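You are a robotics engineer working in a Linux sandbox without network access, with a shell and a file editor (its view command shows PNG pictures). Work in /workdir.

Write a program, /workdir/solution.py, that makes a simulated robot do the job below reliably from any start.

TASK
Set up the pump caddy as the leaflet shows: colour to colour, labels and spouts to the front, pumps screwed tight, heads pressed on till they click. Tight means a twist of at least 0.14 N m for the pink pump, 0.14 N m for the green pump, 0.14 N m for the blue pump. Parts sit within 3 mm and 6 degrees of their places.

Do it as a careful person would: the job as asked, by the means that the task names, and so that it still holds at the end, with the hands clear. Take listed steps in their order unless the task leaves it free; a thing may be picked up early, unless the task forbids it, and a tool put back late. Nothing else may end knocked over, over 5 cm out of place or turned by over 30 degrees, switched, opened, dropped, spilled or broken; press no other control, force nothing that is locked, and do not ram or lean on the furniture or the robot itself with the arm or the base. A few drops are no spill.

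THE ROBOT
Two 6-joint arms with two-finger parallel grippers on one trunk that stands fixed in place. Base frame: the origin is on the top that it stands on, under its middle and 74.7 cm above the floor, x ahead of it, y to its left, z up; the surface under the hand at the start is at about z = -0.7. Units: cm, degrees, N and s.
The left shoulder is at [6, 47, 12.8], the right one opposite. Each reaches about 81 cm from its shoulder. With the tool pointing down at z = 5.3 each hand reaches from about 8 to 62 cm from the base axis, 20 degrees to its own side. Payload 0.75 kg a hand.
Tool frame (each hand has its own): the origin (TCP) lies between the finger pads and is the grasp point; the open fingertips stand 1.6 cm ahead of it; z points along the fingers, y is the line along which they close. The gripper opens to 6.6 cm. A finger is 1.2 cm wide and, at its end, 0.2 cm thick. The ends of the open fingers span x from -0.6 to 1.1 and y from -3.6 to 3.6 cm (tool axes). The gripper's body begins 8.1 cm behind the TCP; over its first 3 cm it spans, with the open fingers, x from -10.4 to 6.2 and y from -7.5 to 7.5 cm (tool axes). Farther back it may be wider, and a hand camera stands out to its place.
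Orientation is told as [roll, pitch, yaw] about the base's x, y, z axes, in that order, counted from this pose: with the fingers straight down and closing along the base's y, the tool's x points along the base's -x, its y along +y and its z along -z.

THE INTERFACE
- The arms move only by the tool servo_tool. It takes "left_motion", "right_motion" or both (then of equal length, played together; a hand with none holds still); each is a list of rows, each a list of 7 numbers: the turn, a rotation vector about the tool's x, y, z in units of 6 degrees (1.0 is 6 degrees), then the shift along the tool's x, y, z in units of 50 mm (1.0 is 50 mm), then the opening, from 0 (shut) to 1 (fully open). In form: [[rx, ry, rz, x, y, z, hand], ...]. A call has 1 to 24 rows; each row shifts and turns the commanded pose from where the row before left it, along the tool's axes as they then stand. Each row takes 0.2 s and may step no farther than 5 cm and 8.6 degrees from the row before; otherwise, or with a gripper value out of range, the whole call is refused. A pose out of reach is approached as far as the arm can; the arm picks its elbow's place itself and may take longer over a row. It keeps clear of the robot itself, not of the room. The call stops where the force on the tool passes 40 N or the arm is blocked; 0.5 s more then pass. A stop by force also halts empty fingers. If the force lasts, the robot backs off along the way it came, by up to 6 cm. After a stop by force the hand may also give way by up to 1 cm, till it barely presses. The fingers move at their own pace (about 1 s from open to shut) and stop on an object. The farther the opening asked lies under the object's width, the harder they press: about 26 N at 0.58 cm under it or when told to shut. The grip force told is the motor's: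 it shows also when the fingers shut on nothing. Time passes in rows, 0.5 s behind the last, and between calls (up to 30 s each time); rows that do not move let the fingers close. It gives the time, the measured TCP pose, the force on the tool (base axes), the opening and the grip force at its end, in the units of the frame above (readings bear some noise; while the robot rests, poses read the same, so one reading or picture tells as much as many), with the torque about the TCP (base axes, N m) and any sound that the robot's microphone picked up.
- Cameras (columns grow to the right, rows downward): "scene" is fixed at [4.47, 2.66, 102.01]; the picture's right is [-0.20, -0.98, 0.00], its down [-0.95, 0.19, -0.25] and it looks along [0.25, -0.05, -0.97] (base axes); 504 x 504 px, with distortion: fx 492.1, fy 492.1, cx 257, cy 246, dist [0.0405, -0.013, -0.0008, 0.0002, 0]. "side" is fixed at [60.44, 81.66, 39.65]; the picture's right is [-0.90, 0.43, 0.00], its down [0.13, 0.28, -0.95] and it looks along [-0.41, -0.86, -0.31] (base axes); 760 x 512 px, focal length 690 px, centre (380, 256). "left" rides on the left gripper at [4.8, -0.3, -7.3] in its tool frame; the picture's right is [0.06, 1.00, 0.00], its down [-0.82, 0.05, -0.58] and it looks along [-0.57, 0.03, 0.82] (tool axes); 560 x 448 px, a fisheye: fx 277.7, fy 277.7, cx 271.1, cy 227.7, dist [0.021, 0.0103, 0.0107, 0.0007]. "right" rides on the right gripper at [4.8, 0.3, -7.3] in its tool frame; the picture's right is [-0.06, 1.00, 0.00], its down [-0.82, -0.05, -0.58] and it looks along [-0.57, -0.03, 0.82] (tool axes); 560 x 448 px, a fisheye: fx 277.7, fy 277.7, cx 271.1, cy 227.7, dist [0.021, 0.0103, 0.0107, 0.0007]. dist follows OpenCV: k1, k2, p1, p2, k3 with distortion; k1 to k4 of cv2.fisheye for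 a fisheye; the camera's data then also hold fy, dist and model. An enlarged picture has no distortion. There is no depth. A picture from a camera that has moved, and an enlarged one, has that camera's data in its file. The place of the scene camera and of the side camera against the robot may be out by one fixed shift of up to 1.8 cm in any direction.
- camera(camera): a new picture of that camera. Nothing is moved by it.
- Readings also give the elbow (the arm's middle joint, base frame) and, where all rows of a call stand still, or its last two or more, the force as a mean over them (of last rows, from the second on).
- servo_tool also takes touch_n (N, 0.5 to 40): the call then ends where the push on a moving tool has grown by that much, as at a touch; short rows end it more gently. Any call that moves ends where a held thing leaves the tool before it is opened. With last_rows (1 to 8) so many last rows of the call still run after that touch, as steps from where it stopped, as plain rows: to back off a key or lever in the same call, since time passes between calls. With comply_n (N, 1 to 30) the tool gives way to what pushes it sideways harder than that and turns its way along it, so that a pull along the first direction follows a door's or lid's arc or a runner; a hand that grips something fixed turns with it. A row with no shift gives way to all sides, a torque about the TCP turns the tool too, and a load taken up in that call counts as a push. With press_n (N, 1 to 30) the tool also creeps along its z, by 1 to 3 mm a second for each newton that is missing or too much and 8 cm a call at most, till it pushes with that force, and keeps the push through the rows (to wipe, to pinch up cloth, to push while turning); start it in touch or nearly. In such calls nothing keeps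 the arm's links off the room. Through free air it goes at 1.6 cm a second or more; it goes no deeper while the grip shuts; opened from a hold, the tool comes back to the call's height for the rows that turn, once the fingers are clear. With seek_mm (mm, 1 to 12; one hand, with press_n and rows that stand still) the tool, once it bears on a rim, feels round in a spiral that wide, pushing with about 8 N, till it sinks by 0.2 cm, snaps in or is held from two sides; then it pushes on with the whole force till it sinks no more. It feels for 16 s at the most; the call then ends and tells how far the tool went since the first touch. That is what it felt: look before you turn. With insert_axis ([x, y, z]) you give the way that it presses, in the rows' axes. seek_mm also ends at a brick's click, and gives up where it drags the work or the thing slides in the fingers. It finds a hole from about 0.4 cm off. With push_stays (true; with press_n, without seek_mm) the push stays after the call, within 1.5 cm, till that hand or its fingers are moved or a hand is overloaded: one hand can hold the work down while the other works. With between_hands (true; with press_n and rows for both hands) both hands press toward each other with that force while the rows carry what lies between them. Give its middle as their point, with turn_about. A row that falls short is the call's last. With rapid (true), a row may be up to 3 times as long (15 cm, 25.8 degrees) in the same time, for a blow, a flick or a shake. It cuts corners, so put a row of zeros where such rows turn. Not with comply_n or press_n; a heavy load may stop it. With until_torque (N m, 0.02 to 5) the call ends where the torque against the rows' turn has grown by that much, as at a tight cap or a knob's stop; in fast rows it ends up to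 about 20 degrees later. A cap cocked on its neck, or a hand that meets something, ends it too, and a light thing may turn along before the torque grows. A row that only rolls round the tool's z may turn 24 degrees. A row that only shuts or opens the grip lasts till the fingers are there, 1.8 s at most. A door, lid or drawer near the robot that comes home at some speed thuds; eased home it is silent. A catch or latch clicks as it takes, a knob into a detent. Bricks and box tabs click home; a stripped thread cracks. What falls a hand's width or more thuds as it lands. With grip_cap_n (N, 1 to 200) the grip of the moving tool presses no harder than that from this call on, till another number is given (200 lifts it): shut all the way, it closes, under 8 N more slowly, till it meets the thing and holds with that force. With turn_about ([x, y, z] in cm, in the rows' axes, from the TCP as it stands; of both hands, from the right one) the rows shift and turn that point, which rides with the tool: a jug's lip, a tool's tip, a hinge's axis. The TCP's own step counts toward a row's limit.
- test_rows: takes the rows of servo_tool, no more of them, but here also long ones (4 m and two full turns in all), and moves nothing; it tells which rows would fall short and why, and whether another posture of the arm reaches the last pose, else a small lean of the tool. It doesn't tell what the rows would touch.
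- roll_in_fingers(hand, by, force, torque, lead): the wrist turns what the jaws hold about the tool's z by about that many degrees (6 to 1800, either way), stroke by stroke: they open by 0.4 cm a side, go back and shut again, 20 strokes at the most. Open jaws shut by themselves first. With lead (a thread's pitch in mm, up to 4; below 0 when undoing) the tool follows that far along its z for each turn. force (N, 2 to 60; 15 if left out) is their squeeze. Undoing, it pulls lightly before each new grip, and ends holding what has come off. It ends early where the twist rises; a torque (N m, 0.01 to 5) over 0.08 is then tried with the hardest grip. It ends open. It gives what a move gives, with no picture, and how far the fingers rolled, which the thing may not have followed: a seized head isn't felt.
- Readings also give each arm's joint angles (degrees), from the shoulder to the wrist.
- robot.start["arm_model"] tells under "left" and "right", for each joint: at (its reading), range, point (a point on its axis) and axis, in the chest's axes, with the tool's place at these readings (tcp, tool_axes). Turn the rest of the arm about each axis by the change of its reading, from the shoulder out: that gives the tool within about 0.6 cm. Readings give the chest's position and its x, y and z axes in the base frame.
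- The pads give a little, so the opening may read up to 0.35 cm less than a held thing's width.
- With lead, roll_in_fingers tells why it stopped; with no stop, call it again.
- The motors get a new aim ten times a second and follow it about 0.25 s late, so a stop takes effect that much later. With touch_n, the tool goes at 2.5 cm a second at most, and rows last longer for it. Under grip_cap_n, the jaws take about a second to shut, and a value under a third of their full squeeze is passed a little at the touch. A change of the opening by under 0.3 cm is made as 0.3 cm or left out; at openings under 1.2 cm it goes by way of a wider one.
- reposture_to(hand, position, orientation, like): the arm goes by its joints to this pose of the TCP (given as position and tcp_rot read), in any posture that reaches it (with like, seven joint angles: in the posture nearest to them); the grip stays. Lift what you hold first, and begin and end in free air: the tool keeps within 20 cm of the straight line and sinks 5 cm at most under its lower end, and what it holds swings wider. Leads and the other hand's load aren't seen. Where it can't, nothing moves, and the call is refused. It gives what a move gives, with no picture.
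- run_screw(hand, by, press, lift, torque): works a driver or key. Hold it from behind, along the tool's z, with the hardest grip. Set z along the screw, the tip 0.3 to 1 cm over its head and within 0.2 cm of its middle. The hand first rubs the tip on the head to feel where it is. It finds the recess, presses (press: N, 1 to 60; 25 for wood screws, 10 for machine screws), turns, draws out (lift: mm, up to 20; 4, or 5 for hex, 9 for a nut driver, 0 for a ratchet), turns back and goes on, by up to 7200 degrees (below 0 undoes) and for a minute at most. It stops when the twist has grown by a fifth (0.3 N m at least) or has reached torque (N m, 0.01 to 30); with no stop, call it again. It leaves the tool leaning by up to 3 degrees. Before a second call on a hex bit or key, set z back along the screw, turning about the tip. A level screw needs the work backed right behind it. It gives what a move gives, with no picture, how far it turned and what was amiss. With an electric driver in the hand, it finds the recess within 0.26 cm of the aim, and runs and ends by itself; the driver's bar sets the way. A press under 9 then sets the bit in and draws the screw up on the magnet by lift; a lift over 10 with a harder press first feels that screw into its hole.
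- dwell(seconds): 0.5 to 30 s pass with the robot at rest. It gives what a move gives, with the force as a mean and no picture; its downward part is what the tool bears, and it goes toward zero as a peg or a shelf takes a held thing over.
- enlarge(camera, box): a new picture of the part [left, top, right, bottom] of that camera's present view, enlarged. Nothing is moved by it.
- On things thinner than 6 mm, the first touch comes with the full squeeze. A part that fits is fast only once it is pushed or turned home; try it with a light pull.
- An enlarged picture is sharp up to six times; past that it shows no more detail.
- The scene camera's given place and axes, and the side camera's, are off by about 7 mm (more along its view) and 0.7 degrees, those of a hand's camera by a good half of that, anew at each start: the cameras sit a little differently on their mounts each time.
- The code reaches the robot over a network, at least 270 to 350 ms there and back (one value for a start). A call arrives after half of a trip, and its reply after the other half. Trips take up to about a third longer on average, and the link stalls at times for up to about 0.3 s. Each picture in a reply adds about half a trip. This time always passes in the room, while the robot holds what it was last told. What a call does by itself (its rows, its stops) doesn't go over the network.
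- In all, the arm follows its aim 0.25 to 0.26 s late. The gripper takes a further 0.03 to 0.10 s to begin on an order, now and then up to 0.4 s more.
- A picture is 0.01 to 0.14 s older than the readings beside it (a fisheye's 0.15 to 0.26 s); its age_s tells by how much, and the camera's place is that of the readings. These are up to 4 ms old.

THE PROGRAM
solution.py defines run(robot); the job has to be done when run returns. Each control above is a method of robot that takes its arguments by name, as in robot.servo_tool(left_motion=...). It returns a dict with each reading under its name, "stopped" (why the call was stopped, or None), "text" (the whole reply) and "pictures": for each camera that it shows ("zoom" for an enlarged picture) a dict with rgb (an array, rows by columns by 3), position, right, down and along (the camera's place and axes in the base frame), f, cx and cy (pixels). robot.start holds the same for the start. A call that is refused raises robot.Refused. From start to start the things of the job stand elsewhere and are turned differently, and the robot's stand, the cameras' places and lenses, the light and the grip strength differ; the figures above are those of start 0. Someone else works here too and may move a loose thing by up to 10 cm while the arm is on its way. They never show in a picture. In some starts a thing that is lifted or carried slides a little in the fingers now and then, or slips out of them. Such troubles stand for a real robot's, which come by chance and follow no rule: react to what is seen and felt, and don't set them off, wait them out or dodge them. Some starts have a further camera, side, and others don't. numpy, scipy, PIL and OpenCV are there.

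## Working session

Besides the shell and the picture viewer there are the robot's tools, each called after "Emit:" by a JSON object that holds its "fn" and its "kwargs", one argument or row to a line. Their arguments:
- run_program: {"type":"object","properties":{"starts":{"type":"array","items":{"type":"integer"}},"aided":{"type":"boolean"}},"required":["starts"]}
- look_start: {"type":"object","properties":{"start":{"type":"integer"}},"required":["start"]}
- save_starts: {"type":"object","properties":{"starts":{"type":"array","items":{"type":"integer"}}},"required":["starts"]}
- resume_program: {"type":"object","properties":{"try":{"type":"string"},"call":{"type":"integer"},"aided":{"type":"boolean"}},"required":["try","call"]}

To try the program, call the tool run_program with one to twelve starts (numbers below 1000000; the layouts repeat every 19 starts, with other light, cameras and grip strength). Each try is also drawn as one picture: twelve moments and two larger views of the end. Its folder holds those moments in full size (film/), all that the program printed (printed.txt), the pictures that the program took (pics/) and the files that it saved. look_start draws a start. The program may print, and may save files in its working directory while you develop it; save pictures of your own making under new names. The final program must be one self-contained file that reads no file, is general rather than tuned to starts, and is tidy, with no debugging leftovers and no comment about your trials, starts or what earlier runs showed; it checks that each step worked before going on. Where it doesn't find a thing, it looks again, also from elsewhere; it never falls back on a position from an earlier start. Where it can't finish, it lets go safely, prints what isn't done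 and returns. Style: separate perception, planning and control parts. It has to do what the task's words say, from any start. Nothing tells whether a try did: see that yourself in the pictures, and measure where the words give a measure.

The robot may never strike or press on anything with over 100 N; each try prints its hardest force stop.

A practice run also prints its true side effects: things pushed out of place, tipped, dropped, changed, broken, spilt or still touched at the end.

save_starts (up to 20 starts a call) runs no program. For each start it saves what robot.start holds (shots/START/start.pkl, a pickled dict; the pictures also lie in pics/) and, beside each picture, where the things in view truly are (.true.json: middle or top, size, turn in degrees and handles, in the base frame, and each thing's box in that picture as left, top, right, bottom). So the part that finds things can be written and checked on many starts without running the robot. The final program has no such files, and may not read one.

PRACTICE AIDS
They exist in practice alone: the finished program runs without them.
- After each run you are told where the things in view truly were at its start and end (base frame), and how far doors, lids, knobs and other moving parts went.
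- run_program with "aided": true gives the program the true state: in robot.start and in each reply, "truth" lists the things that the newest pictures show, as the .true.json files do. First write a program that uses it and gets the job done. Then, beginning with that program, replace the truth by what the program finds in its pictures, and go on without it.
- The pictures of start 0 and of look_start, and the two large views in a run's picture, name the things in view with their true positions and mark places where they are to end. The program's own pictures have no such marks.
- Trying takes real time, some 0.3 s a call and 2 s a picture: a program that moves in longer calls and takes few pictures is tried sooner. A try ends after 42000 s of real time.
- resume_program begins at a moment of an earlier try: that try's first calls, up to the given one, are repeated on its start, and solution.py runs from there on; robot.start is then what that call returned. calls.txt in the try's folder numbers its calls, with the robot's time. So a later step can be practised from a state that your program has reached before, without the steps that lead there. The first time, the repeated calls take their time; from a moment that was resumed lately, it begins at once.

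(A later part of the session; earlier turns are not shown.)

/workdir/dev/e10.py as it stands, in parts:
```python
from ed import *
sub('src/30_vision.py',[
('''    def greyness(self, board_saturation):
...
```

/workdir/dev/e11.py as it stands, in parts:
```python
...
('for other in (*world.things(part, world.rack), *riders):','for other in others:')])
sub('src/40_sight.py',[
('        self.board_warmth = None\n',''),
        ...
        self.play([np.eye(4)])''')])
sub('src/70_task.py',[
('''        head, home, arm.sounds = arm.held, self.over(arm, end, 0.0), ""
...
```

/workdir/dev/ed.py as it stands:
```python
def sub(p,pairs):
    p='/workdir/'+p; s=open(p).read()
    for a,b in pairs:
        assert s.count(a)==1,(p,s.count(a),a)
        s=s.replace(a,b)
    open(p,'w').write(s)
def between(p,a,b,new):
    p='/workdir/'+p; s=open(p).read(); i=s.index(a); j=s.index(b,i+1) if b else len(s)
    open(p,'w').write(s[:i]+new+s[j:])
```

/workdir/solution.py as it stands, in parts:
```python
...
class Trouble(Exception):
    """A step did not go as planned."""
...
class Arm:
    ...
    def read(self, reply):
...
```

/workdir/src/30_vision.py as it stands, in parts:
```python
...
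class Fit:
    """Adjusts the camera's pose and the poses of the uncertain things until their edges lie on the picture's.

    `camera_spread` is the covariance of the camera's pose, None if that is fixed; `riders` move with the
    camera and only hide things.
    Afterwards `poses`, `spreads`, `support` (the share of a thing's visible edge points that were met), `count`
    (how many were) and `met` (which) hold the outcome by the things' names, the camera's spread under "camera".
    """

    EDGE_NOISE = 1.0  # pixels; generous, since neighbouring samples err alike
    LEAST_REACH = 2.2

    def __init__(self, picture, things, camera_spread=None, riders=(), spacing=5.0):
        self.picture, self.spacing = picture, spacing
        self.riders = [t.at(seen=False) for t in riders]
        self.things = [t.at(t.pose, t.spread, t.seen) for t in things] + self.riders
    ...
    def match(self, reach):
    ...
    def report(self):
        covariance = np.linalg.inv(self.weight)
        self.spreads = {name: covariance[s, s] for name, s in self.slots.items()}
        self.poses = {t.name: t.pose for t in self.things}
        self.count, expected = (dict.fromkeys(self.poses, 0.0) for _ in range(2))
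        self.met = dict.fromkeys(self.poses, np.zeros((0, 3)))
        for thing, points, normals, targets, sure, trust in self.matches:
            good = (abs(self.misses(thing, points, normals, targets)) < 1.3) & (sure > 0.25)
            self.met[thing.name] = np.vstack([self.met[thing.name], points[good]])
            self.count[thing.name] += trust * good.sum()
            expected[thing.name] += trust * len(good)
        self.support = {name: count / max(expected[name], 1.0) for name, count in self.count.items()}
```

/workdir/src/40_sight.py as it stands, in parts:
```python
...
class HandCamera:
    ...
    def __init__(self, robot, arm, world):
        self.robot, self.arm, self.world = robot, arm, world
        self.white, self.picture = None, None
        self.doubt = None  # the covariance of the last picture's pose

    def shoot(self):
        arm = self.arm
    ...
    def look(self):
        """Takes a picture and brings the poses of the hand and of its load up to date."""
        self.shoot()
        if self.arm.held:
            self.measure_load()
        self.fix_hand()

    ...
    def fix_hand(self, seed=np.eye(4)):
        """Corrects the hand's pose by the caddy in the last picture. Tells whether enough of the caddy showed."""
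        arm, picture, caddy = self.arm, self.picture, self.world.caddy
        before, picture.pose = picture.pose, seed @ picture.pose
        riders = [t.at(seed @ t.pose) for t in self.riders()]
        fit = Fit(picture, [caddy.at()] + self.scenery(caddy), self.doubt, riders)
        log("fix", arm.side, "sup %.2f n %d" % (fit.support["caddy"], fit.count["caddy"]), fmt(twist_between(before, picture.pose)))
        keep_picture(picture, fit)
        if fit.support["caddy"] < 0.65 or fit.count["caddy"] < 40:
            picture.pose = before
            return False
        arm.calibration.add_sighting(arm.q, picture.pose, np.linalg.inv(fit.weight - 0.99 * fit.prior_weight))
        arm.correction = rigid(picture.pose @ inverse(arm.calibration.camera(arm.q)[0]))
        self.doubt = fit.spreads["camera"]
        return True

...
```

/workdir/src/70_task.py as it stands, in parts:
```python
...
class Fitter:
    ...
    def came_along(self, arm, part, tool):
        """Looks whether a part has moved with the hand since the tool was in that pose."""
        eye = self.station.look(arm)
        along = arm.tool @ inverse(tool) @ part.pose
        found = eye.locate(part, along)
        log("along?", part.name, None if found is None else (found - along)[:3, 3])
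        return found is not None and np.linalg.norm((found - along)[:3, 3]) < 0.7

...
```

View /workdir/v/a.png

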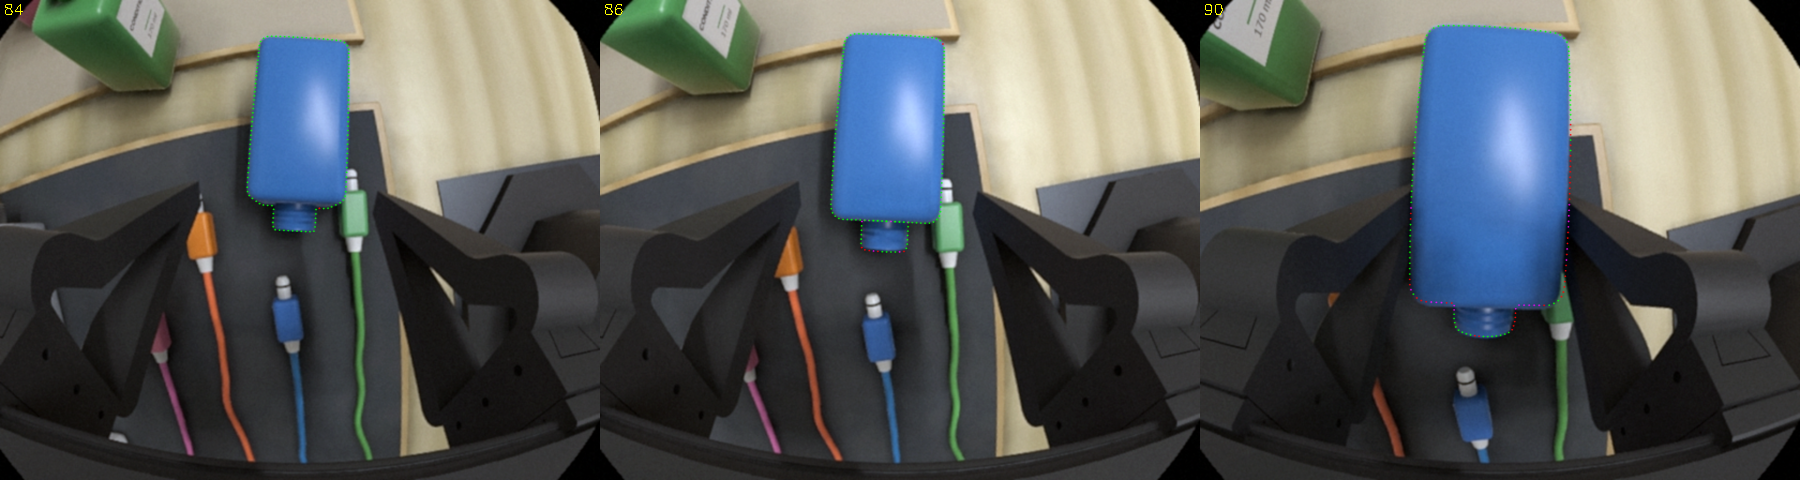

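```bash
cd /workdir/dev && cat > e12.py <<'EOF'
from ed import *
sub('src/30_vision.py',[
('''    Afterwards `poses`, `spreads`, `support` (the share of a thing's visible edge points that were met), `count`
    (how many were) and `met` (which) hold the outcome by the things' names, the camera's spread under "camera".
''','''    Afterwards `poses`, `spreads`, `expected` (how many of a thing's edge points should show), `count` (how many
    were met), `support` (their share) and `met` (which) hold the outcome by the things' names. The camera's
    spread is under "camera".
'''),
('self.count, expected = (','self.count, self.expected = ('),
('            expected[thing.name] +=','            self.expected[thing.name] +='),
('max(expected[name], 1.0)','max(self.expected[name], 1.0)')])
sub('src/40_sight.py',[
('''        self.doubt = None  # the covariance of the last picture's pose
''','''        self.doubt = None  # the covariance of the last picture's pose
        self.misses_caddy = False  # whether that picture should show the caddy plainly and does not
'''),
('''        if fit.support["caddy"] < 0.65 or fit.count["caddy"] < 40:
''','''        self.misses_caddy = fit.expected["caddy"] > 100 and fit.support["caddy"] < 0.3
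        if fit.support["caddy"] < 0.65 or fit.count["caddy"] < 40:
''')])
sub('src/70_task.py',[
('''        eye = self.station.look(arm)
        if isinstance(part.host, Part):
''','''        eye = self.station.look(arm)
        if eye.misses_caddy:
            raise Trouble("the caddy is not where it was")
        if isinstance(part.host, Part):
''')])
EOF
python3 e12.py; cat > final.py <<'EOF'
# builds the tidy solution.py (or the file named) from src, without the development lines; reports leftovers
import ast,glob,re,sys,collections
lines=''.join(open(p).read() for p in sorted(glob.glob('/workdir/src/*.py'))).split('\n')
text='\n'.join(l for l in lines if not (re.match(r'\s*(log|keep_picture)\(',l) or l.endswith('# DEV')))
tree=ast.parse(text); out=sys.argv[1] if len(sys.argv)>1 else '/workdir/solution.py'; open(out,'w').write(text)
print('lines',text.count('\n'),'leftovers',re.findall(r'(?<![.\w])(?:log|fmt|truth_of|keep_picture)\(|DEV|\.reply\b',text))
print('long',[(i+1,len(l)) for i,l in enumerate(text.split('\n')) if len(l)>120])
loads=collections.Counter(n.id if isinstance(n,ast.Name) else n.attr for n in ast.walk(tree) if isinstance(n,(ast.Name,ast.Attribute)) and isinstance(n.ctx,ast.Load))
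defs={n.name for n in ast.walk(tree) if isinstance(n,(ast.FunctionDef,ast.ClassDef))}|{n.id if isinstance(n,ast.Name) else n.attr for n in ast.walk(tree) if isinstance(n,(ast.Name,ast.Attribute)) and isinstance(n.ctx,ast.Store)}|{(a.asname or a.name) for n in ast.walk(tree) if isinstance(n,(ast.Import,ast.ImportFrom)) for a in n.names}
print('unused',sorted(d for d in defs if not loads[d]))
import builtins
top={n.name for n in tree.body if isinstance(n,(ast.FunctionDef,ast.ClassDef))}|{m.id for n in tree.body if isinstance(n,ast.Assign) for t in n.targets for m in ast.walk(t) if isinstance(m,ast.Name)}|{(a.asname or a.name) for n in tree.body if isinstance(n,(ast.Import,ast.ImportFrom)) for a in n.names}
for f in [n for c in tree.body for n in ([c] if isinstance(c,ast.FunctionDef) else c.body if isinstance(c,ast.ClassDef) else []) if isinstance(n,ast.FunctionDef)]:
    body=[m for b in f.body for m in ast.walk(b)]
    st={m.id for m in body if isinstance(m,ast.Name) and isinstance(m.ctx,ast.Store)}|{m.arg for m in ast.walk(f) if isinstance(m,ast.arg)}|{m.name for m in body if isinstance(m,(ast.FunctionDef,ast.ExceptHandler)) and m.name}
    ld={m.id for m in body if isinstance(m,ast.Name) and isinstance(m.ctx,ast.Load)}
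    if st-ld-{'_','self'}: print(' unused in',f.name,st-ld-{'_','self'})
    if ld-st-top-set(dir(builtins)): print(' UNDEFINED in',f.name,ld-st-top-set(dir(builtins)))
EOF
python3 final.py /tmp/final.py; cd ..
```

```text
lines 2626 leftovers []
long [(159, 127), (352, 122), (520, 123), (560, 125), (625, 124), (685, 130), (686, 129), (769, 130), (1015, 124), (1183, 122), (1203, 124), (1215, 122), (1318, 121), (1323, 124), (1435, 126), (1437, 122), (1438, 127), (1459, 122), (1536, 123), (1589, 121), (1679, 122), (1710, 127), (1712, 122), (1796, 125), (1806, 121), (1891, 122), (2077, 127), (2199, 125), (2265, 127), (2464, 121), (2482, 124)]
unused ['_']
 unused in turn_told_by {'points'}
 unused in steady {'place'}
 unused in shows_to {'eye', 'others'}
 unused in blobs {'count'}
 unused in look_round {'eye'}
```

```bash
cd /workdir && cat src/10_geometry.py src/35_calib.py; sed -n 1,100p src/20_models.py
```

```text
# ======================================================================================
# Geometry
# ======================================================================================

X, Y, Z = np.eye(3)
FINGERS_DOWN = np.diag([-1.0, 1.0, -1.0])


def unit(v):
    v = np.asarray(v, float)
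    return v / np.maximum(np.linalg.norm(v, axis=-1, keepdims=True), 1e-12)


def rot(vector):
    return cv2.Rodrigues(np.asarray(vector, float).reshape(3, 1))[0]


def rot_vector(matrix):
    return Rotation.from_matrix(matrix).as_rotvec()


def rot_between(start, end):
    """The least turn that takes one direction to another."""
    axis, cosine = np.cross(unit(start), unit(end)), unit(start) @ unit(end)
    return rot((unit(axis) if np.linalg.norm(axis) > 1e-9 else Y) * math.atan2(np.linalg.norm(axis), cosine))


def pose(rotation=None, position=None):
    T = np.eye(4)
    if rotation is not None:
        T[:3, :3] = rotation
    if position is not None:
        T[:3, 3] = position
    return T


def rigid(T):
    """The nearest true pose to one that has gathered rounding errors."""
    return pose(Rotation.from_matrix(T[:3, :3]).as_matrix(), T[:3, 3])


def level_pose(x, y, z, yaw=0.0):
    return pose(rot(Z * yaw), [x, y, z])


def inverse(T):
    return pose(T[:3, :3].T, -T[:3, :3].T @ T[:3, 3])


def apply(T, points):
    return np.asarray(points, float) @ T[:3, :3].T + T[:3, 3]


def shifted(T, shift):
    return pose(T[:3, :3], T[:3, 3] + shift)


def nudged(T, twist):
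    """T shifted by twist[:3] and turned about its own origin by twist[3:], both in the outer axes."""
    return pose(rot(twist[3:]) @ T[:3, :3], T[:3, 3] + twist[:3])


def twist_between(start, end):
    return np.r_[end[:3, 3] - start[:3, 3], rot_vector(end[:3, :3] @ start[:3, :3].T)]


def blend(start, end, share):
    return nudged(start, share * twist_between(start, end))


def wrap(angle, period=2 * math.pi):
    return (angle + period / 2) % period - period / 2


def heading(vector):
    return math.atan2(vector[1], vector[0])


def yaw_of(T):
    return heading(T[:3, 0])


def tilt_of(T):
    return math.acos(np.clip(T[2, 2], -1, 1))


def cross_matrix(v):
    return np.array([[0, -v[2], v[1]], [v[2], 0, -v[0]], [-v[1], v[0], 0.0]])


def spread(shift, turn):
    """Covariance of a pose from standard deviations: cm and degrees, each one value or three."""
    return np.diag(np.r_[np.broadcast_to(shift, 3), np.broadcast_to(turn, 3) * DEG] ** 2)


def carrying(origin, point):
    """The matrix that turns a twist about the origin into the same twist about the point."""
    return np.block([[np.eye(3), -cross_matrix(point - origin)], [np.zeros((3, 3)), np.eye(3)]])


def carried(covariance, origin, point, axes=np.eye(3)):
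    """The covariance of a pose at the origin, given in those axes, as it shows at a point that rides with it."""
    M = carrying(origin, point) @ np.kron(np.eye(2), axes)
    return M @ covariance @ M.T


class Kinematics:
    """The six joints of one arm as its motors read them: waist, shoulder, elbow and a ball wrist."""

    JOINTS = [0, 1, 3, 4, 5, 6]

    def __init__(self, start, side):
        model = start["arm_model"][side]
        chest = rigid(pose(np.transpose(start["chest axes"]), start["chest position"]))
        self.limits = np.array(model["range"])[self.JOINTS]
        self.points = apply(chest, np.array(model["point"])[self.JOINTS])
        self.axes = unit(np.array(model["axis"])[self.JOINTS] @ chest[:3, :3].T)
        self.tool = chest @ rigid(pose(np.transpose(model["tool_axes"]), model["tcp"]))
        self.tool, self.points, self.axes = self.chain(-np.array(model["at"])[self.JOINTS])  # all joints at zero
        self.shoulder, elbow, wrist = self.points[[1, 2, 4]]
        self.upper, self.fore = elbow - self.shoulder, wrist - elbow
        self.wrist_in_tool = apply(inverse(self.tool), wrist)
        self.roll = np.eye(6)[5] * np.sign(self.axes[5] @ self.tool[:3, 2])  # the joints' turn that rolls the tool by a degree

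    def chain(self, q):
        """The tool's pose, and a point on each joint's axis and that axis."""
        R, t = np.eye(3), np.zeros(3)
        points, axes = np.empty((6, 3)), np.empty((6, 3))
        for i in range(6):
            points[i], axes[i] = R @ self.points[i] + t, R @ self.axes[i]
            turn = rot(axes[i] * (q[i] * DEG))
            R, t = turn @ R, turn @ (t - points[i]) + points[i]
        return pose(R, t) @ self.tool, points, axes

    def forward(self, q):
        return self.chain(q)[0]

    def jacobian(self, q):
        """The tool's pose and its twist for each degree of each joint."""
        T, points, axes = self.chain(q)
        return T, np.vstack([np.cross(axes, T[:3, 3] - points).T, axes.T]) * DEG

    def torques(self, q, load):
        """About what each joint bears (N m) of the arm's weight and of a load (kg) in the fingers."""
        T, points, axes = self.chain(q)
        weights = ((0.8, points[1:3].mean(0), 2), (0.9, points[[2, 4]].mean(0), 3),
                   (1.0, apply(T, -12 * Z), 6), (load, T[:3, 3], 6))
        return sum(-0.098 * mass * np.cross(axes, middle - points)[:, 2] * (np.arange(6) < bearers)
                   for mass, middle, bearers in weights)

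    def solve(self, target):
        """Joint angles for the target, with the elbow up and the wrist bent down; None if it is too far."""
        x, y, z = apply(target, self.wrist_in_tool) - self.shoulder
        upper, fore = np.linalg.norm(self.upper), np.linalg.norm(self.fore)
        cosine = (x * x + y * y + z * z - upper ** 2 - fore ** 2) / (2 * upper * fore)
        if abs(cosine) > 1:
            return None
        bend, lean = math.acos(cosine), math.atan2(self.upper[0], self.upper[2])
        waist = math.atan2(y, x)
        shoulder = math.atan2(math.hypot(x, y), z) - math.atan2(fore * math.sin(bend), upper + fore * cosine) - lean
        R = rot(-Y * (shoulder + bend + lean)) @ rot(-Z * waist) @ target[:3, :3] @ self.tool[:3, :3].T
        angles = np.array([waist, shoulder, bend + lean, math.atan2(R[1, 2], R[0, 2]),
                           math.acos(np.clip(R[2, 2], -1, 1)), math.atan2(R[2, 1], -R[2, 0])])
        return angles / DEG * np.sign(self.axes[range(6), [2, 1, 1, 2, 1, 2]])

    def refine(self, q, target):
        """The joint angles close to q that give the target exactly."""
        T, J = self.jacobian(q)
        weight = np.r_[[1 / 0.015] * 3, [1 / (0.05 * DEG)] * 3]
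        J, miss = J * weight[:, None], twist_between(T, target) * weight
        return q + np.linalg.solve(J.T @ J + np.eye(6) / 0.035 ** 2, J.T @ miss)


# ======================================================================================
# Perception: where a hand truly is
# ======================================================================================

class Calibration:
    """Maps an arm's joint readings to its tool's true pose, learnt from what its camera sees.

    The unknowns are the joints' offsets, their sag under the arm's weight, the place of the robot's
    base in the world and the place of the camera on the hand.
    """

    OFFSETS, SAG, BASE, MOUNT = slice(0, 6), slice(6, 12), slice(12, 18), slice(18, 24)
    LEFT_OVER = spread(0.05, 0.15)  # what this model does not explain, at the tool
    PRIOR = np.r_[[1.5, 1.5, 1.5, 3, 3, 3], [0.01, 0.4, 0.5, 0.8, 0.8, 0.01],
                  [2.5, 2.5, 1.0], np.array([0.1, 0.1, 1.5]) * DEG, [0.3] * 3, [0.35 * DEG] * 3]

    def __init__(self, kinematics, base, mount):
        self.kinematics, self.first_base, self.first_mount = kinematics, base, mount
        self.values, self.covariance = np.zeros(24), np.diag(self.PRIOR ** 2)
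        self.base, self.mount = base, mount
        self.sightings, self.mount_sightings = [], []

    def levers(self, q):
        """How far the hand's weight hangs out from each joint's axis, in half metres."""
        T, points, axes = self.kinematics.chain(q)
        return np.cross(axes, apply(T, [0, 0, -12]) - points)[:, 2] / -50

    def errors(self, q):
        return self.values[self.OFFSETS] + self.values[self.SAG] * self.levers(q)

    def tool(self, q):
        return self.base @ self.kinematics.forward(q + self.errors(q))

    def solve(self, target):
        """Joint readings that put the tool at the target; None if it is too far."""
        target = inverse(self.base) @ target
        true = self.kinematics.solve(target)
        if true is None:
            return None
        T, J = self.kinematics.jacobian(true)
        true = true + np.linalg.solve(J.T @ J + 1e-7 * np.eye(6), J.T @ twist_between(T, target))
        return true - self.errors(true - self.values[self.OFFSETS])

    def camera(self, q):
        """The camera's pose, its twist for each unknown, and the covariance of what is left over."""
        T, joints = self.kinematics.jacobian(q + self.errors(q))
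        tool = self.base @ T
        camera = tool @ self.mount
        from_tool, from_base = (carrying(origin[:3, 3], camera[:3, 3]) for origin in (tool, self.base))
        joints = from_tool @ np.kron(np.eye(2), self.base[:3, :3]) @ joints
        J = np.hstack([joints, joints * self.levers(q), from_base, np.kron(np.eye(2), tool[:3, :3])])
        return camera, J, from_tool @ self.LEFT_OVER @ from_tool.T

    def camera_spread(self, q):
        _, J, left_over = self.camera(q)
        return J @ self.covariance @ J.T + 2 * left_over

    def add_sighting(self, q, camera, covariance):
        self.sightings = self.sightings[-59:] + [(q, camera, covariance)]
        self.refit()

    def add_mount_sighting(self, mount, covariance):
        self.mount_sightings.append((mount, covariance))
        self.refit()

    def refit(self):
        for _ in range(3):
            weight = np.diag(self.PRIOR ** -2.0)
            pull = -weight @ self.values
            terms = [(np.eye(24)[self.MOUNT], twist_between(self.mount, mount), covariance)
                     for mount, covariance in self.mount_sightings]
            for q, seen, covariance in self.sightings:
                camera, J, left_over = self.camera(q)
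                terms.append((J, twist_between(camera, seen), covariance + left_over))
            for J, miss, covariance in terms:
                surprise = miss @ np.linalg.solve(covariance + J @ self.covariance @ J.T, miss)
                w = np.linalg.inv(covariance) / max(1.0, surprise / 20)
                weight, pull = weight + J.T @ w @ J, pull + J.T @ w @ miss
            self.values = self.values + np.linalg.solve(weight, pull)
            self.base = nudged(self.first_base, self.values[self.BASE])
            self.mount = nudged(self.first_mount, self.values[self.MOUNT])
        self.covariance = np.linalg.inv(weight)


# ======================================================================================
# Models
# ======================================================================================
# The caddy as it first stands gives the world's frame: the origin lies under its middle on
# the work board, x runs along the row of pockets to the right, y to the back and z up.
# Each part has its origin on its own axis, z up, and its front (label, spout) towards -y.

CADDY_SIZE = np.array([22.44, 12.44, 3.6])
POCKET_PITCH, POCKET_Y, POCKET_WIDTH, POCKET_FLOOR = 7.2, 2.65, 5.04, 0.8
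STRIP_Y, STRIP_SIZE = -0.66, (4.4, 0.845)
SLOT_Y, SLOT_SIZE, SLOT_FLOOR = -3.43, (16.23, 4.02), 2.6
TROUGH_SIZE, TROUGH_WALL = np.array([16.0, 3.8, 2.0]), 0.15
BOTTLE_WIDTH, BOTTLE_SHOULDER, BOTTLE_HEIGHT = 4.84, 9.08, 10.5
LABEL_HEIGHT, LABEL_SIZE = 5.75, (3.66, 4.28)
COLLAR_RADIUS, COLLAR_HEIGHT, STEM_TOP, TUBE_LENGTH = 1.585, 1.8, 3.39, 7.8
HEAD_RADIUS, HEAD_HEIGHT, SPOUT_REACH = 1.25, 2.3, 4.22
COLLAR_SEAT, HEAD_SEAT = 9.25, 2.3  # heights of a collar on its bottle and of a head on its collar
RACK_LENGTH, RACK_HEIGHT = 20.5, 8.45
BOARD_FRONT, BOARD_END, BOARD_THICKNESS, LEAFLET_FOOT = -11.0, 30.0, 0.9, 23.2
FULL_OPENING, FINGERTIP = 6.6, 1.6

_AROUND = np.arange(16) * math.pi / 8
SUPPORT_DIRECTIONS = np.vstack(
    [np.c_[np.cos(_AROUND) * math.cos(e), np.sin(_AROUND) * math.cos(e), np.full(16, math.sin(e))]
     for e in (-math.pi / 4, 0, math.pi / 4)] + [Z, -Z])


class Solid:
    """A convex piece of a shape. `edge` tells how its outline looks; None if it only hides things."""

    way = 1

    def __init__(self, vertices, edge=None, weight=1.0):
        self.vertices, self.edge, self.weight = np.asarray(vertices, float), edge, weight
        self.middle = self.vertices.mean(0)
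        self.radius = np.linalg.norm(self.vertices - self.middle, axis=1).max()
        few = len(self.vertices) <= 24
        self.normals = np.unique(ConvexHull(self.vertices).equations[:, :3].round(6), axis=0) if few \
            else SUPPORT_DIRECTIONS
        self.offsets = (self.vertices @ self.normals.T).max(0)

    def crossing(self, eye, rays, margin):
        """Where lines from the eye enter and leave the solid grown by margin, in lengths of their rays."""
        rate = rays @ self.normals.T
        with np.errstate(divide="ignore", invalid="ignore"):
            t = (self.offsets + margin - self.normals @ eye) / np.where(rate == 0, 1e-12, rate)
        return np.where(rate < 0, t, -np.inf).max(1), np.where(rate >= 0, t, np.inf).min(1)

    def distance(self, points):
        """How far points lie outside the solid at the least; negative inside."""
        return (points @ self.normals.T - self.offsets).max(-1)

    def skin(self, spacing):
        """Points all over the surface, about `spacing` apart."""
        points = [self.vertices]
        for a, b, c in self.vertices[ConvexHull(self.vertices).simplices]:
            n = math.ceil(2 * max(np.linalg.norm(b - a), np.linalg.norm(c - a), np.linalg.norm(c - b)) / spacing)
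            i, j = np.nonzero(np.add.outer(np.arange(n + 1), np.arange(n + 1)) <= n)
            points.append(a + np.outer(i / n, b - a) + np.outer(j / n, c - a))
        points = np.vstack(points)
        return points[np.unique(np.round(points / spacing), axis=0, return_index=True)[1]]

    def outline(self, eye):
        """The closed line on the solid that the eye sees as its outline."""
        along = unit(self.middle - eye)
        right = unit(np.cross(along, X if abs(along[0]) < 0.9 else Y))
        rays = self.vertices - eye
        flat = np.c_[rays @ right, rays @ np.cross(along, right)] / np.maximum(rays @ along, 1e-3)[:, None]
        return self.vertices[cv2.convexHull(flat.astype(np.float32), returnPoints=False)[:, 0]]


class Mark:
    """A closed flat line on a shape's surface that shows as an edge. With `way` -1 the look is that of its outside."""

    def __init__(self, points, normal, edge, weight=1.0, way=1):
        self.points, self.normal = np.asarray(points, float), np.asarray(normal, float)
        self.edge, self.weight, self.way = edge, weight, way
        self.middle = self.points.mean(0)


class Shape:
    def __init__(self, solids, marks=()):
        self.solids, self.marks = list(solids), list(marks)
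        self.vertices = np.vstack([s.vertices for s in self.solids])

    def skin(self):
        return np.vstack([s.skin(0.9) for s in self.solids])


def ring(radius, z, count=40):
    a = np.arange(count) * 2 * math.pi / count
    return np.c_[radius * np.cos(a), radius * np.sin(a), np.full(count, z)]


def lathe(*profile):
    return np.vstack([ring(radius, z) for radius, z in profile])
```

```bash
cd /workdir && ls && wc -l src/* && python3 dev/final.py /tmp/final.py | tail -50
```

```text
bak
dev
pics
runs
shots
solution.py
src
start0
truth_all.txt
v
    34 src/00_head.py
   173 src/10_geometry.py
   228 src/20_models.py
   334 src/25_parts.py
   289 src/30_vision.py
   157 src/32_search.py
    84 src/35_calib.py
   307 src/40_sight.py
   296 src/50_planning.py
   247 src/60_control.py
   504 src/70_task.py
  2653 total
lines 2626 leftovers []
long [(159, 127), (352, 122), (520, 123), (560, 125), (625, 124), (685, 130), (686, 129), (769, 130), (1015, 124), (1183, 122), (1203, 124), (1215, 122), (1318, 121), (1323, 124), (1435, 126), (1437, 122), (1438, 127), (1459, 122), (1536, 123), (1589, 121), (1679, 122), (1710, 127), (1712, 122), (1796, 125), (1806, 121), (1891, 122), (2077, 127), (2199, 125), (2265, 127), (2464, 121), (2482, 124)]
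unused ['_']
 unused in turn_told_by {'points'}
 unused in steady {'place'}
 unused in shows_to {'eye', 'others'}
 unused in blobs {'count'}
 unused in look_round {'eye'}
```

```bash
cd /workdir && awk 'length>120 {print FILENAME":"FNR": "$0}' src/*.py | grep -v "log(" | cut -c1-200
```

```text
src/10_geometry.py:125:         self.roll = np.eye(6)[5] * np.sign(self.axes[5] @ self.tool[:3, 2])  # the joints' turn that rolls the tool by a degree
src/20_models.py:145:                   *[Solid(s.vertices + Z * z, s.edge) for shape, z in toppings for s in shape.solids if s.middle[2] > 0]],
src/25_parts.py:85:                 for turn in np.linspace(0, self.period, max(1, round(2.5 * self.period * math.sin(tilt))), endpoint=False)]
src/25_parts.py:125:             offset = np.clip((place - self.seat)[:3, 3], [-self.play, -self.play, 0], [self.play, self.play, 2 * self.proud])
src/25_parts.py:190:                             for k in ([0] if self.label_known else np.flatnonzero(self.sides >= min(0, self.sides.max())))])
src/25_parts.py:250:     pressing_grips = [Grip([0, 0, 1.75], side + off, lean, [0.2, 0, 0.8], 2 * HEAD_RADIUS, cost + (off / 40) ** 2 + abs(lean) / 3)
src/25_parts.py:251:                       for side, cost in ((90, 0.4), (270, 0.0)) for off in (0, -18, 18, -35, 35) for lean in (0, -8, 8, -15, 15)]
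src/25_parts.py:334:         return lowest < max(grounds) + 0.6 and part.steady(place) or Space(self.obstacles(part, self.top)).clearance(points) < 0.5
src/30_vision.py:246:         across = (self.picture.project(world[None] + np.vstack([np.zeros(3), 1e-3 * np.eye(3)])[:, None]) * normals).sum(-1)
src/32_search.py:125:         return [self.match(part.resting(up, yaw, x, y, ground), play) for yaw in np.arange(0, max(period, 0.1), 15 * DEG)]
src/32_search.py:145:             fitting = [match for match in tried if match.score > 0.3 and in_work_area(*apply(match.place, part.middle)[:2])]
src/32_search.py:157:         return best_first([self.polish(match.place, np.vstack([twists, twists / 2])) for match in best_first(tried)[:30]])
src/40_sight.py:19:     """Fits a part near a pose with ever wider covariances, which have to be clearly better. The score is the support."""
src/40_sight.py:24:         fit = Fit(picture, [part.at(place, doubt)] + [t.at(seen=False) for t in others if t.name != part.name], spacing=4.0)
src/40_sight.py:142:             contents = [part.at(place @ inverse(caddy.pose) @ part.pose) for part in world.parts if part.over_seat(part.pose)]
src/40_sight.py:144:             support, found = fit_part(self.enlarge(apply(place, caddy.shape.vertices), 3), caddy, place, doubts, contents)
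src/40_sight.py:145:             if abs(apply(found, caddy.shape.vertices) - apply(caddy.pose, caddy.shape.vertices)).max() < 0.4 and support > 0.4:
src/40_sight.py:166:             covered = sum(paint(picture, t.pose, t.shape.solids, 0, picture.size, 1.0) for t in world.things(world.caddy))
src/40_sight.py:246:         return fit_part(self.picture, part, place, [doubt + seen_from for doubt in doubts], self.scenery() + self.riders())
src/40_sight.py:299:             doubts = [carried(doubt, tool[:3, 3], load[:3, 3], tool[:3, :3]) for doubt in (self.HELD_FAST, self.SLIPPED)]
src/50_planning.py:82:     """Postures between which the joints can move evenly to the goal without touching anything; None if there are none."""
src/50_planning.py:113:             up, down = (next((way for way in itertools.islice(ways_up(arm, q, level), count) if free(way, needed, ends)), None)
src/50_planning.py:115:             for across in itertools.islice(ways_across(arm, up[-1], down[-1]), None if far else 1) if up and down else ():
src/50_planning.py:199:                 room = min(space.clearance(points), np.linalg.norm(points[:, :2] - self.world.base[:2, 3], axis=1).min() - 9)
src/50_planning.py:209:         arm.q, goal = (arm.solve(shifted(place @ leg.grip.tool, Z * part.lift(place))) for place in (leg.start, leg.end))
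src/50_planning.py:294:     gains = [(gain(view.eye), view) for view in views if all(np.linalg.norm(view.eye - other.eye) > 7 for other in taken)]
src/60_control.py:186:             self.reposture(self.q + (route[0] - self.q) * min(1.0, (self.STRETCHED + 10 - self.q[2]) / (route[0] - self.q)[2]))
src/70_task.py:64:             view = max(views, key=lambda view: min([np.linalg.norm(view.posture - q) for q in used] + [90]) - 30 * view.cost)
src/70_task.py:132:         others = [other for other in self.world.parts if other.seated and other.host is self.world.caddy and other is not part]
src/70_task.py:336:                 part.host.pose = shifted(part.host.pose, np.clip((found - part.host.pose)[:3, 3], -0.2, 0.2) * [1, 1, 0])
src/70_task.py:355:             if arm.held.fastened or arm.tool[2, 3] < home[2, 3] - 0.45 or self.bear_down(arm, home, force, arm.hold[:3, 3]):
```

```bash
cd /workdir && cat dev/final.py && grep -n "def distance\|\.distance(\|def wrap\|period\|count" src/*.py | head -40
```

```text
# builds the tidy solution.py (or the file named) from src, without the development lines; reports leftovers
import ast,glob,re,sys,collections
lines=''.join(open(p).read() for p in sorted(glob.glob('/workdir/src/*.py'))).split('\n')
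text='\n'.join(l for l in lines if not (re.match(r'\s*(log|keep_picture)\(',l) or l.endswith('# DEV')))
tree=ast.parse(text); out=sys.argv[1] if len(sys.argv)>1 else '/workdir/solution.py'; open(out,'w').write(text)
print('lines',text.count('\n'),'leftovers',re.findall(r'(?<![.\w])(?:log|fmt|truth_of|keep_picture)\(|DEV|\.reply\b',text))
print('long',[(i+1,len(l)) for i,l in enumerate(text.split('\n')) if len(l)>120])
loads=collections.Counter(n.id if isinstance(n,ast.Name) else n.attr for n in ast.walk(tree) if isinstance(n,(ast.Name,ast.Attribute)) and isinstance(n.ctx,ast.Load))
defs={n.name for n in ast.walk(tree) if isinstance(n,(ast.FunctionDef,ast.ClassDef))}|{n.id if isinstance(n,ast.Name) else n.attr for n in ast.walk(tree) if isinstance(n,(ast.Name,ast.Attribute)) and isinstance(n.ctx,ast.Store)}|{(a.asname or a.name) for n in ast.walk(tree) if isinstance(n,(ast.Import,ast.ImportFrom)) for a in n.names}
print('unused',sorted(d for d in defs if not loads[d]))
import builtins
top={n.name for n in tree.body if isinstance(n,(ast.FunctionDef,ast.ClassDef))}|{m.id for n in tree.body if isinstance(n,ast.Assign) for t in n.targets for m in ast.walk(t) if isinstance(m,ast.Name)}|{(a.asname or a.name) for n in tree.body if isinstance(n,(ast.Import,ast.ImportFrom)) for a in n.names}
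for f in [n for c in tree.body for n in ([c] if isinstance(c,ast.FunctionDef) else c.body if isinstance(c,ast.ClassDef) else []) if isinstance(n,ast.FunctionDef)]:
    body=[m for b in f.body for m in ast.walk(b)]
    st={m.id for m in body if isinstance(m,ast.Name) and isinstance(m.ctx,ast.Store)}|{m.arg for m in ast.walk(f) if isinstance(m,ast.arg)}|{m.name for m in body if isinstance(m,(ast.FunctionDef,ast.ExceptHandler)) and m.name}
    ld={m.id for m in body if isinstance(m,ast.Name) and isinstance(m.ctx,ast.Load)}
    if st-ld-{'_','self'}: print(' unused in',f.name,st-ld-{'_','self'})
    if ld-st-top-set(dir(builtins)): print(' UNDEFINED in',f.name,ld-st-top-set(dir(builtins)))
src/10_geometry.py:73:def wrap(angle, period=2 * math.pi):
src/10_geometry.py:74:    return (angle + period / 2) % period - period / 2
src/20_models.py:51:    def distance(self, points):
src/20_models.py:93:def ring(radius, z, count=40):
src/20_models.py:94:    a = np.arange(count) * 2 * math.pi / count
src/20_models.py:95:    return np.c_[radius * np.cos(a), radius * np.sin(a), np.full(count, z)]
src/25_parts.py:40:    period = FULL_TURN  # turned about its own axis by this, its outline is the same; 0 if round
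src/25_parts.py:85:                for turn in np.linspace(0, self.period, max(1, round(2.5 * self.period * math.sin(tilt))), endpoint=False)]
src/25_parts.py:102:        return not self.period or min(abs(wrap(yaw - turn)) for turn in self.turns) < 4.5 * DEG
src/25_parts.py:156:    kind, period, turns, gates = "trough", math.pi, (0.0, math.pi), (CADDY_SIZE[2] - SLOT_FLOOR,)
src/25_parts.py:168:    kind, period, ups, gates = "bottle", math.pi / 2, (Z, Y), (CADDY_SIZE[2] - POCKET_FLOOR,)
src/25_parts.py:223:    kind, period, turns, ups = "pump", 0.0, np.arange(24) * 15 * DEG, (Z, unit([0, 1, 0.17]))
src/30_vision.py:206:    Afterwards `poses`, `spreads`, `expected` (how many of a thing's edge points should show), `count` (how many
src/30_vision.py:282:        self.count, self.expected = (dict.fromkeys(self.poses, 0.0) for _ in range(2))
src/30_vision.py:287:            self.count[thing.name] += trust * good.sum()
src/30_vision.py:289:        self.support = {name: count / max(self.expected[name], 1.0) for name, count in self.count.items()}
src/32_search.py:9:    count, labels, boxes, _ = cv2.connectedComponentsWithStats((layer > 0.4).astype(np.uint8))
src/32_search.py:124:        period = part.period if abs(up[2]) == 1 else part.FULL_TURN
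src/32_search.py:125:        return [self.match(part.resting(up, yaw, x, y, ground), play) for yaw in np.arange(0, max(period, 0.1), 15 * DEG)]
src/40_sight.py:21:    for handicap, doubt in zip(itertools.count(0, 0.08), doubts):
src/40_sight.py:25:        support = fit.support[part.name] if fit.count[part.name] > least_points else 0.0
src/40_sight.py:26:        log("measure", part.name, "sup %.2f n %d" % (support, fit.count[part.name]), fmt(twist_between(place, fit.poses[part.name])), "at", fit.poses[part.name][:3, 3])
src/40_sight.py:216:        log("fix", arm.side, "sup %.2f n %d" % (fit.support["caddy"], fit.count["caddy"]), fmt(twist_between(before, picture.pose)))
src/40_sight.py:219:        if fit.support["caddy"] < 0.65 or fit.count["caddy"] < 40:
src/50_planning.py:111:    for needed, count in ((margin, 1), (margin, None), (0.55 * margin, None)):
src/50_planning.py:113:            up, down = (next((way for way in itertools.islice(ways_up(arm, q, level), count) if free(way, needed, ends)), None)
src/60_control.py:154:            count = math.ceil(max(np.linalg.norm(twist[:3]) / self.ROW_SHIFT,
src/60_control.py:156:            steps += [nudged(last, twist * (k + 1) / count) for k in range(count)]
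src/60_control.py:161:        count = math.ceil(max(abs(degrees), 1e-6) / pace)
src/60_control.py:162:        return self.play([pose(rot(Z * degrees * DEG / count))] * count, **options)
src/60_control.py:204:        count = math.ceil(max(np.linalg.norm(twist[:3]), 15 * np.linalg.norm(twist[3:]), 1e-6) / step)
src/60_control.py:205:        path = [self.solve(nudged(start, twist * (k + 1) / count)) for k in range(count)]
src/70_task.py:83:    def look_round(self, target, slopes, distance, count, gain=lambda eye: 1.0):
src/70_task.py:86:        while len(taken) < count:
src/70_task.py:118:        for point, count in [(part.last_seen[:2], 3)] + [(point, 1) for point in points]:
src/70_task.py:119:            for eye in self.look_round(np.r_[point, 4], (20, 45), 23, count) if part.pose is None else ():
```

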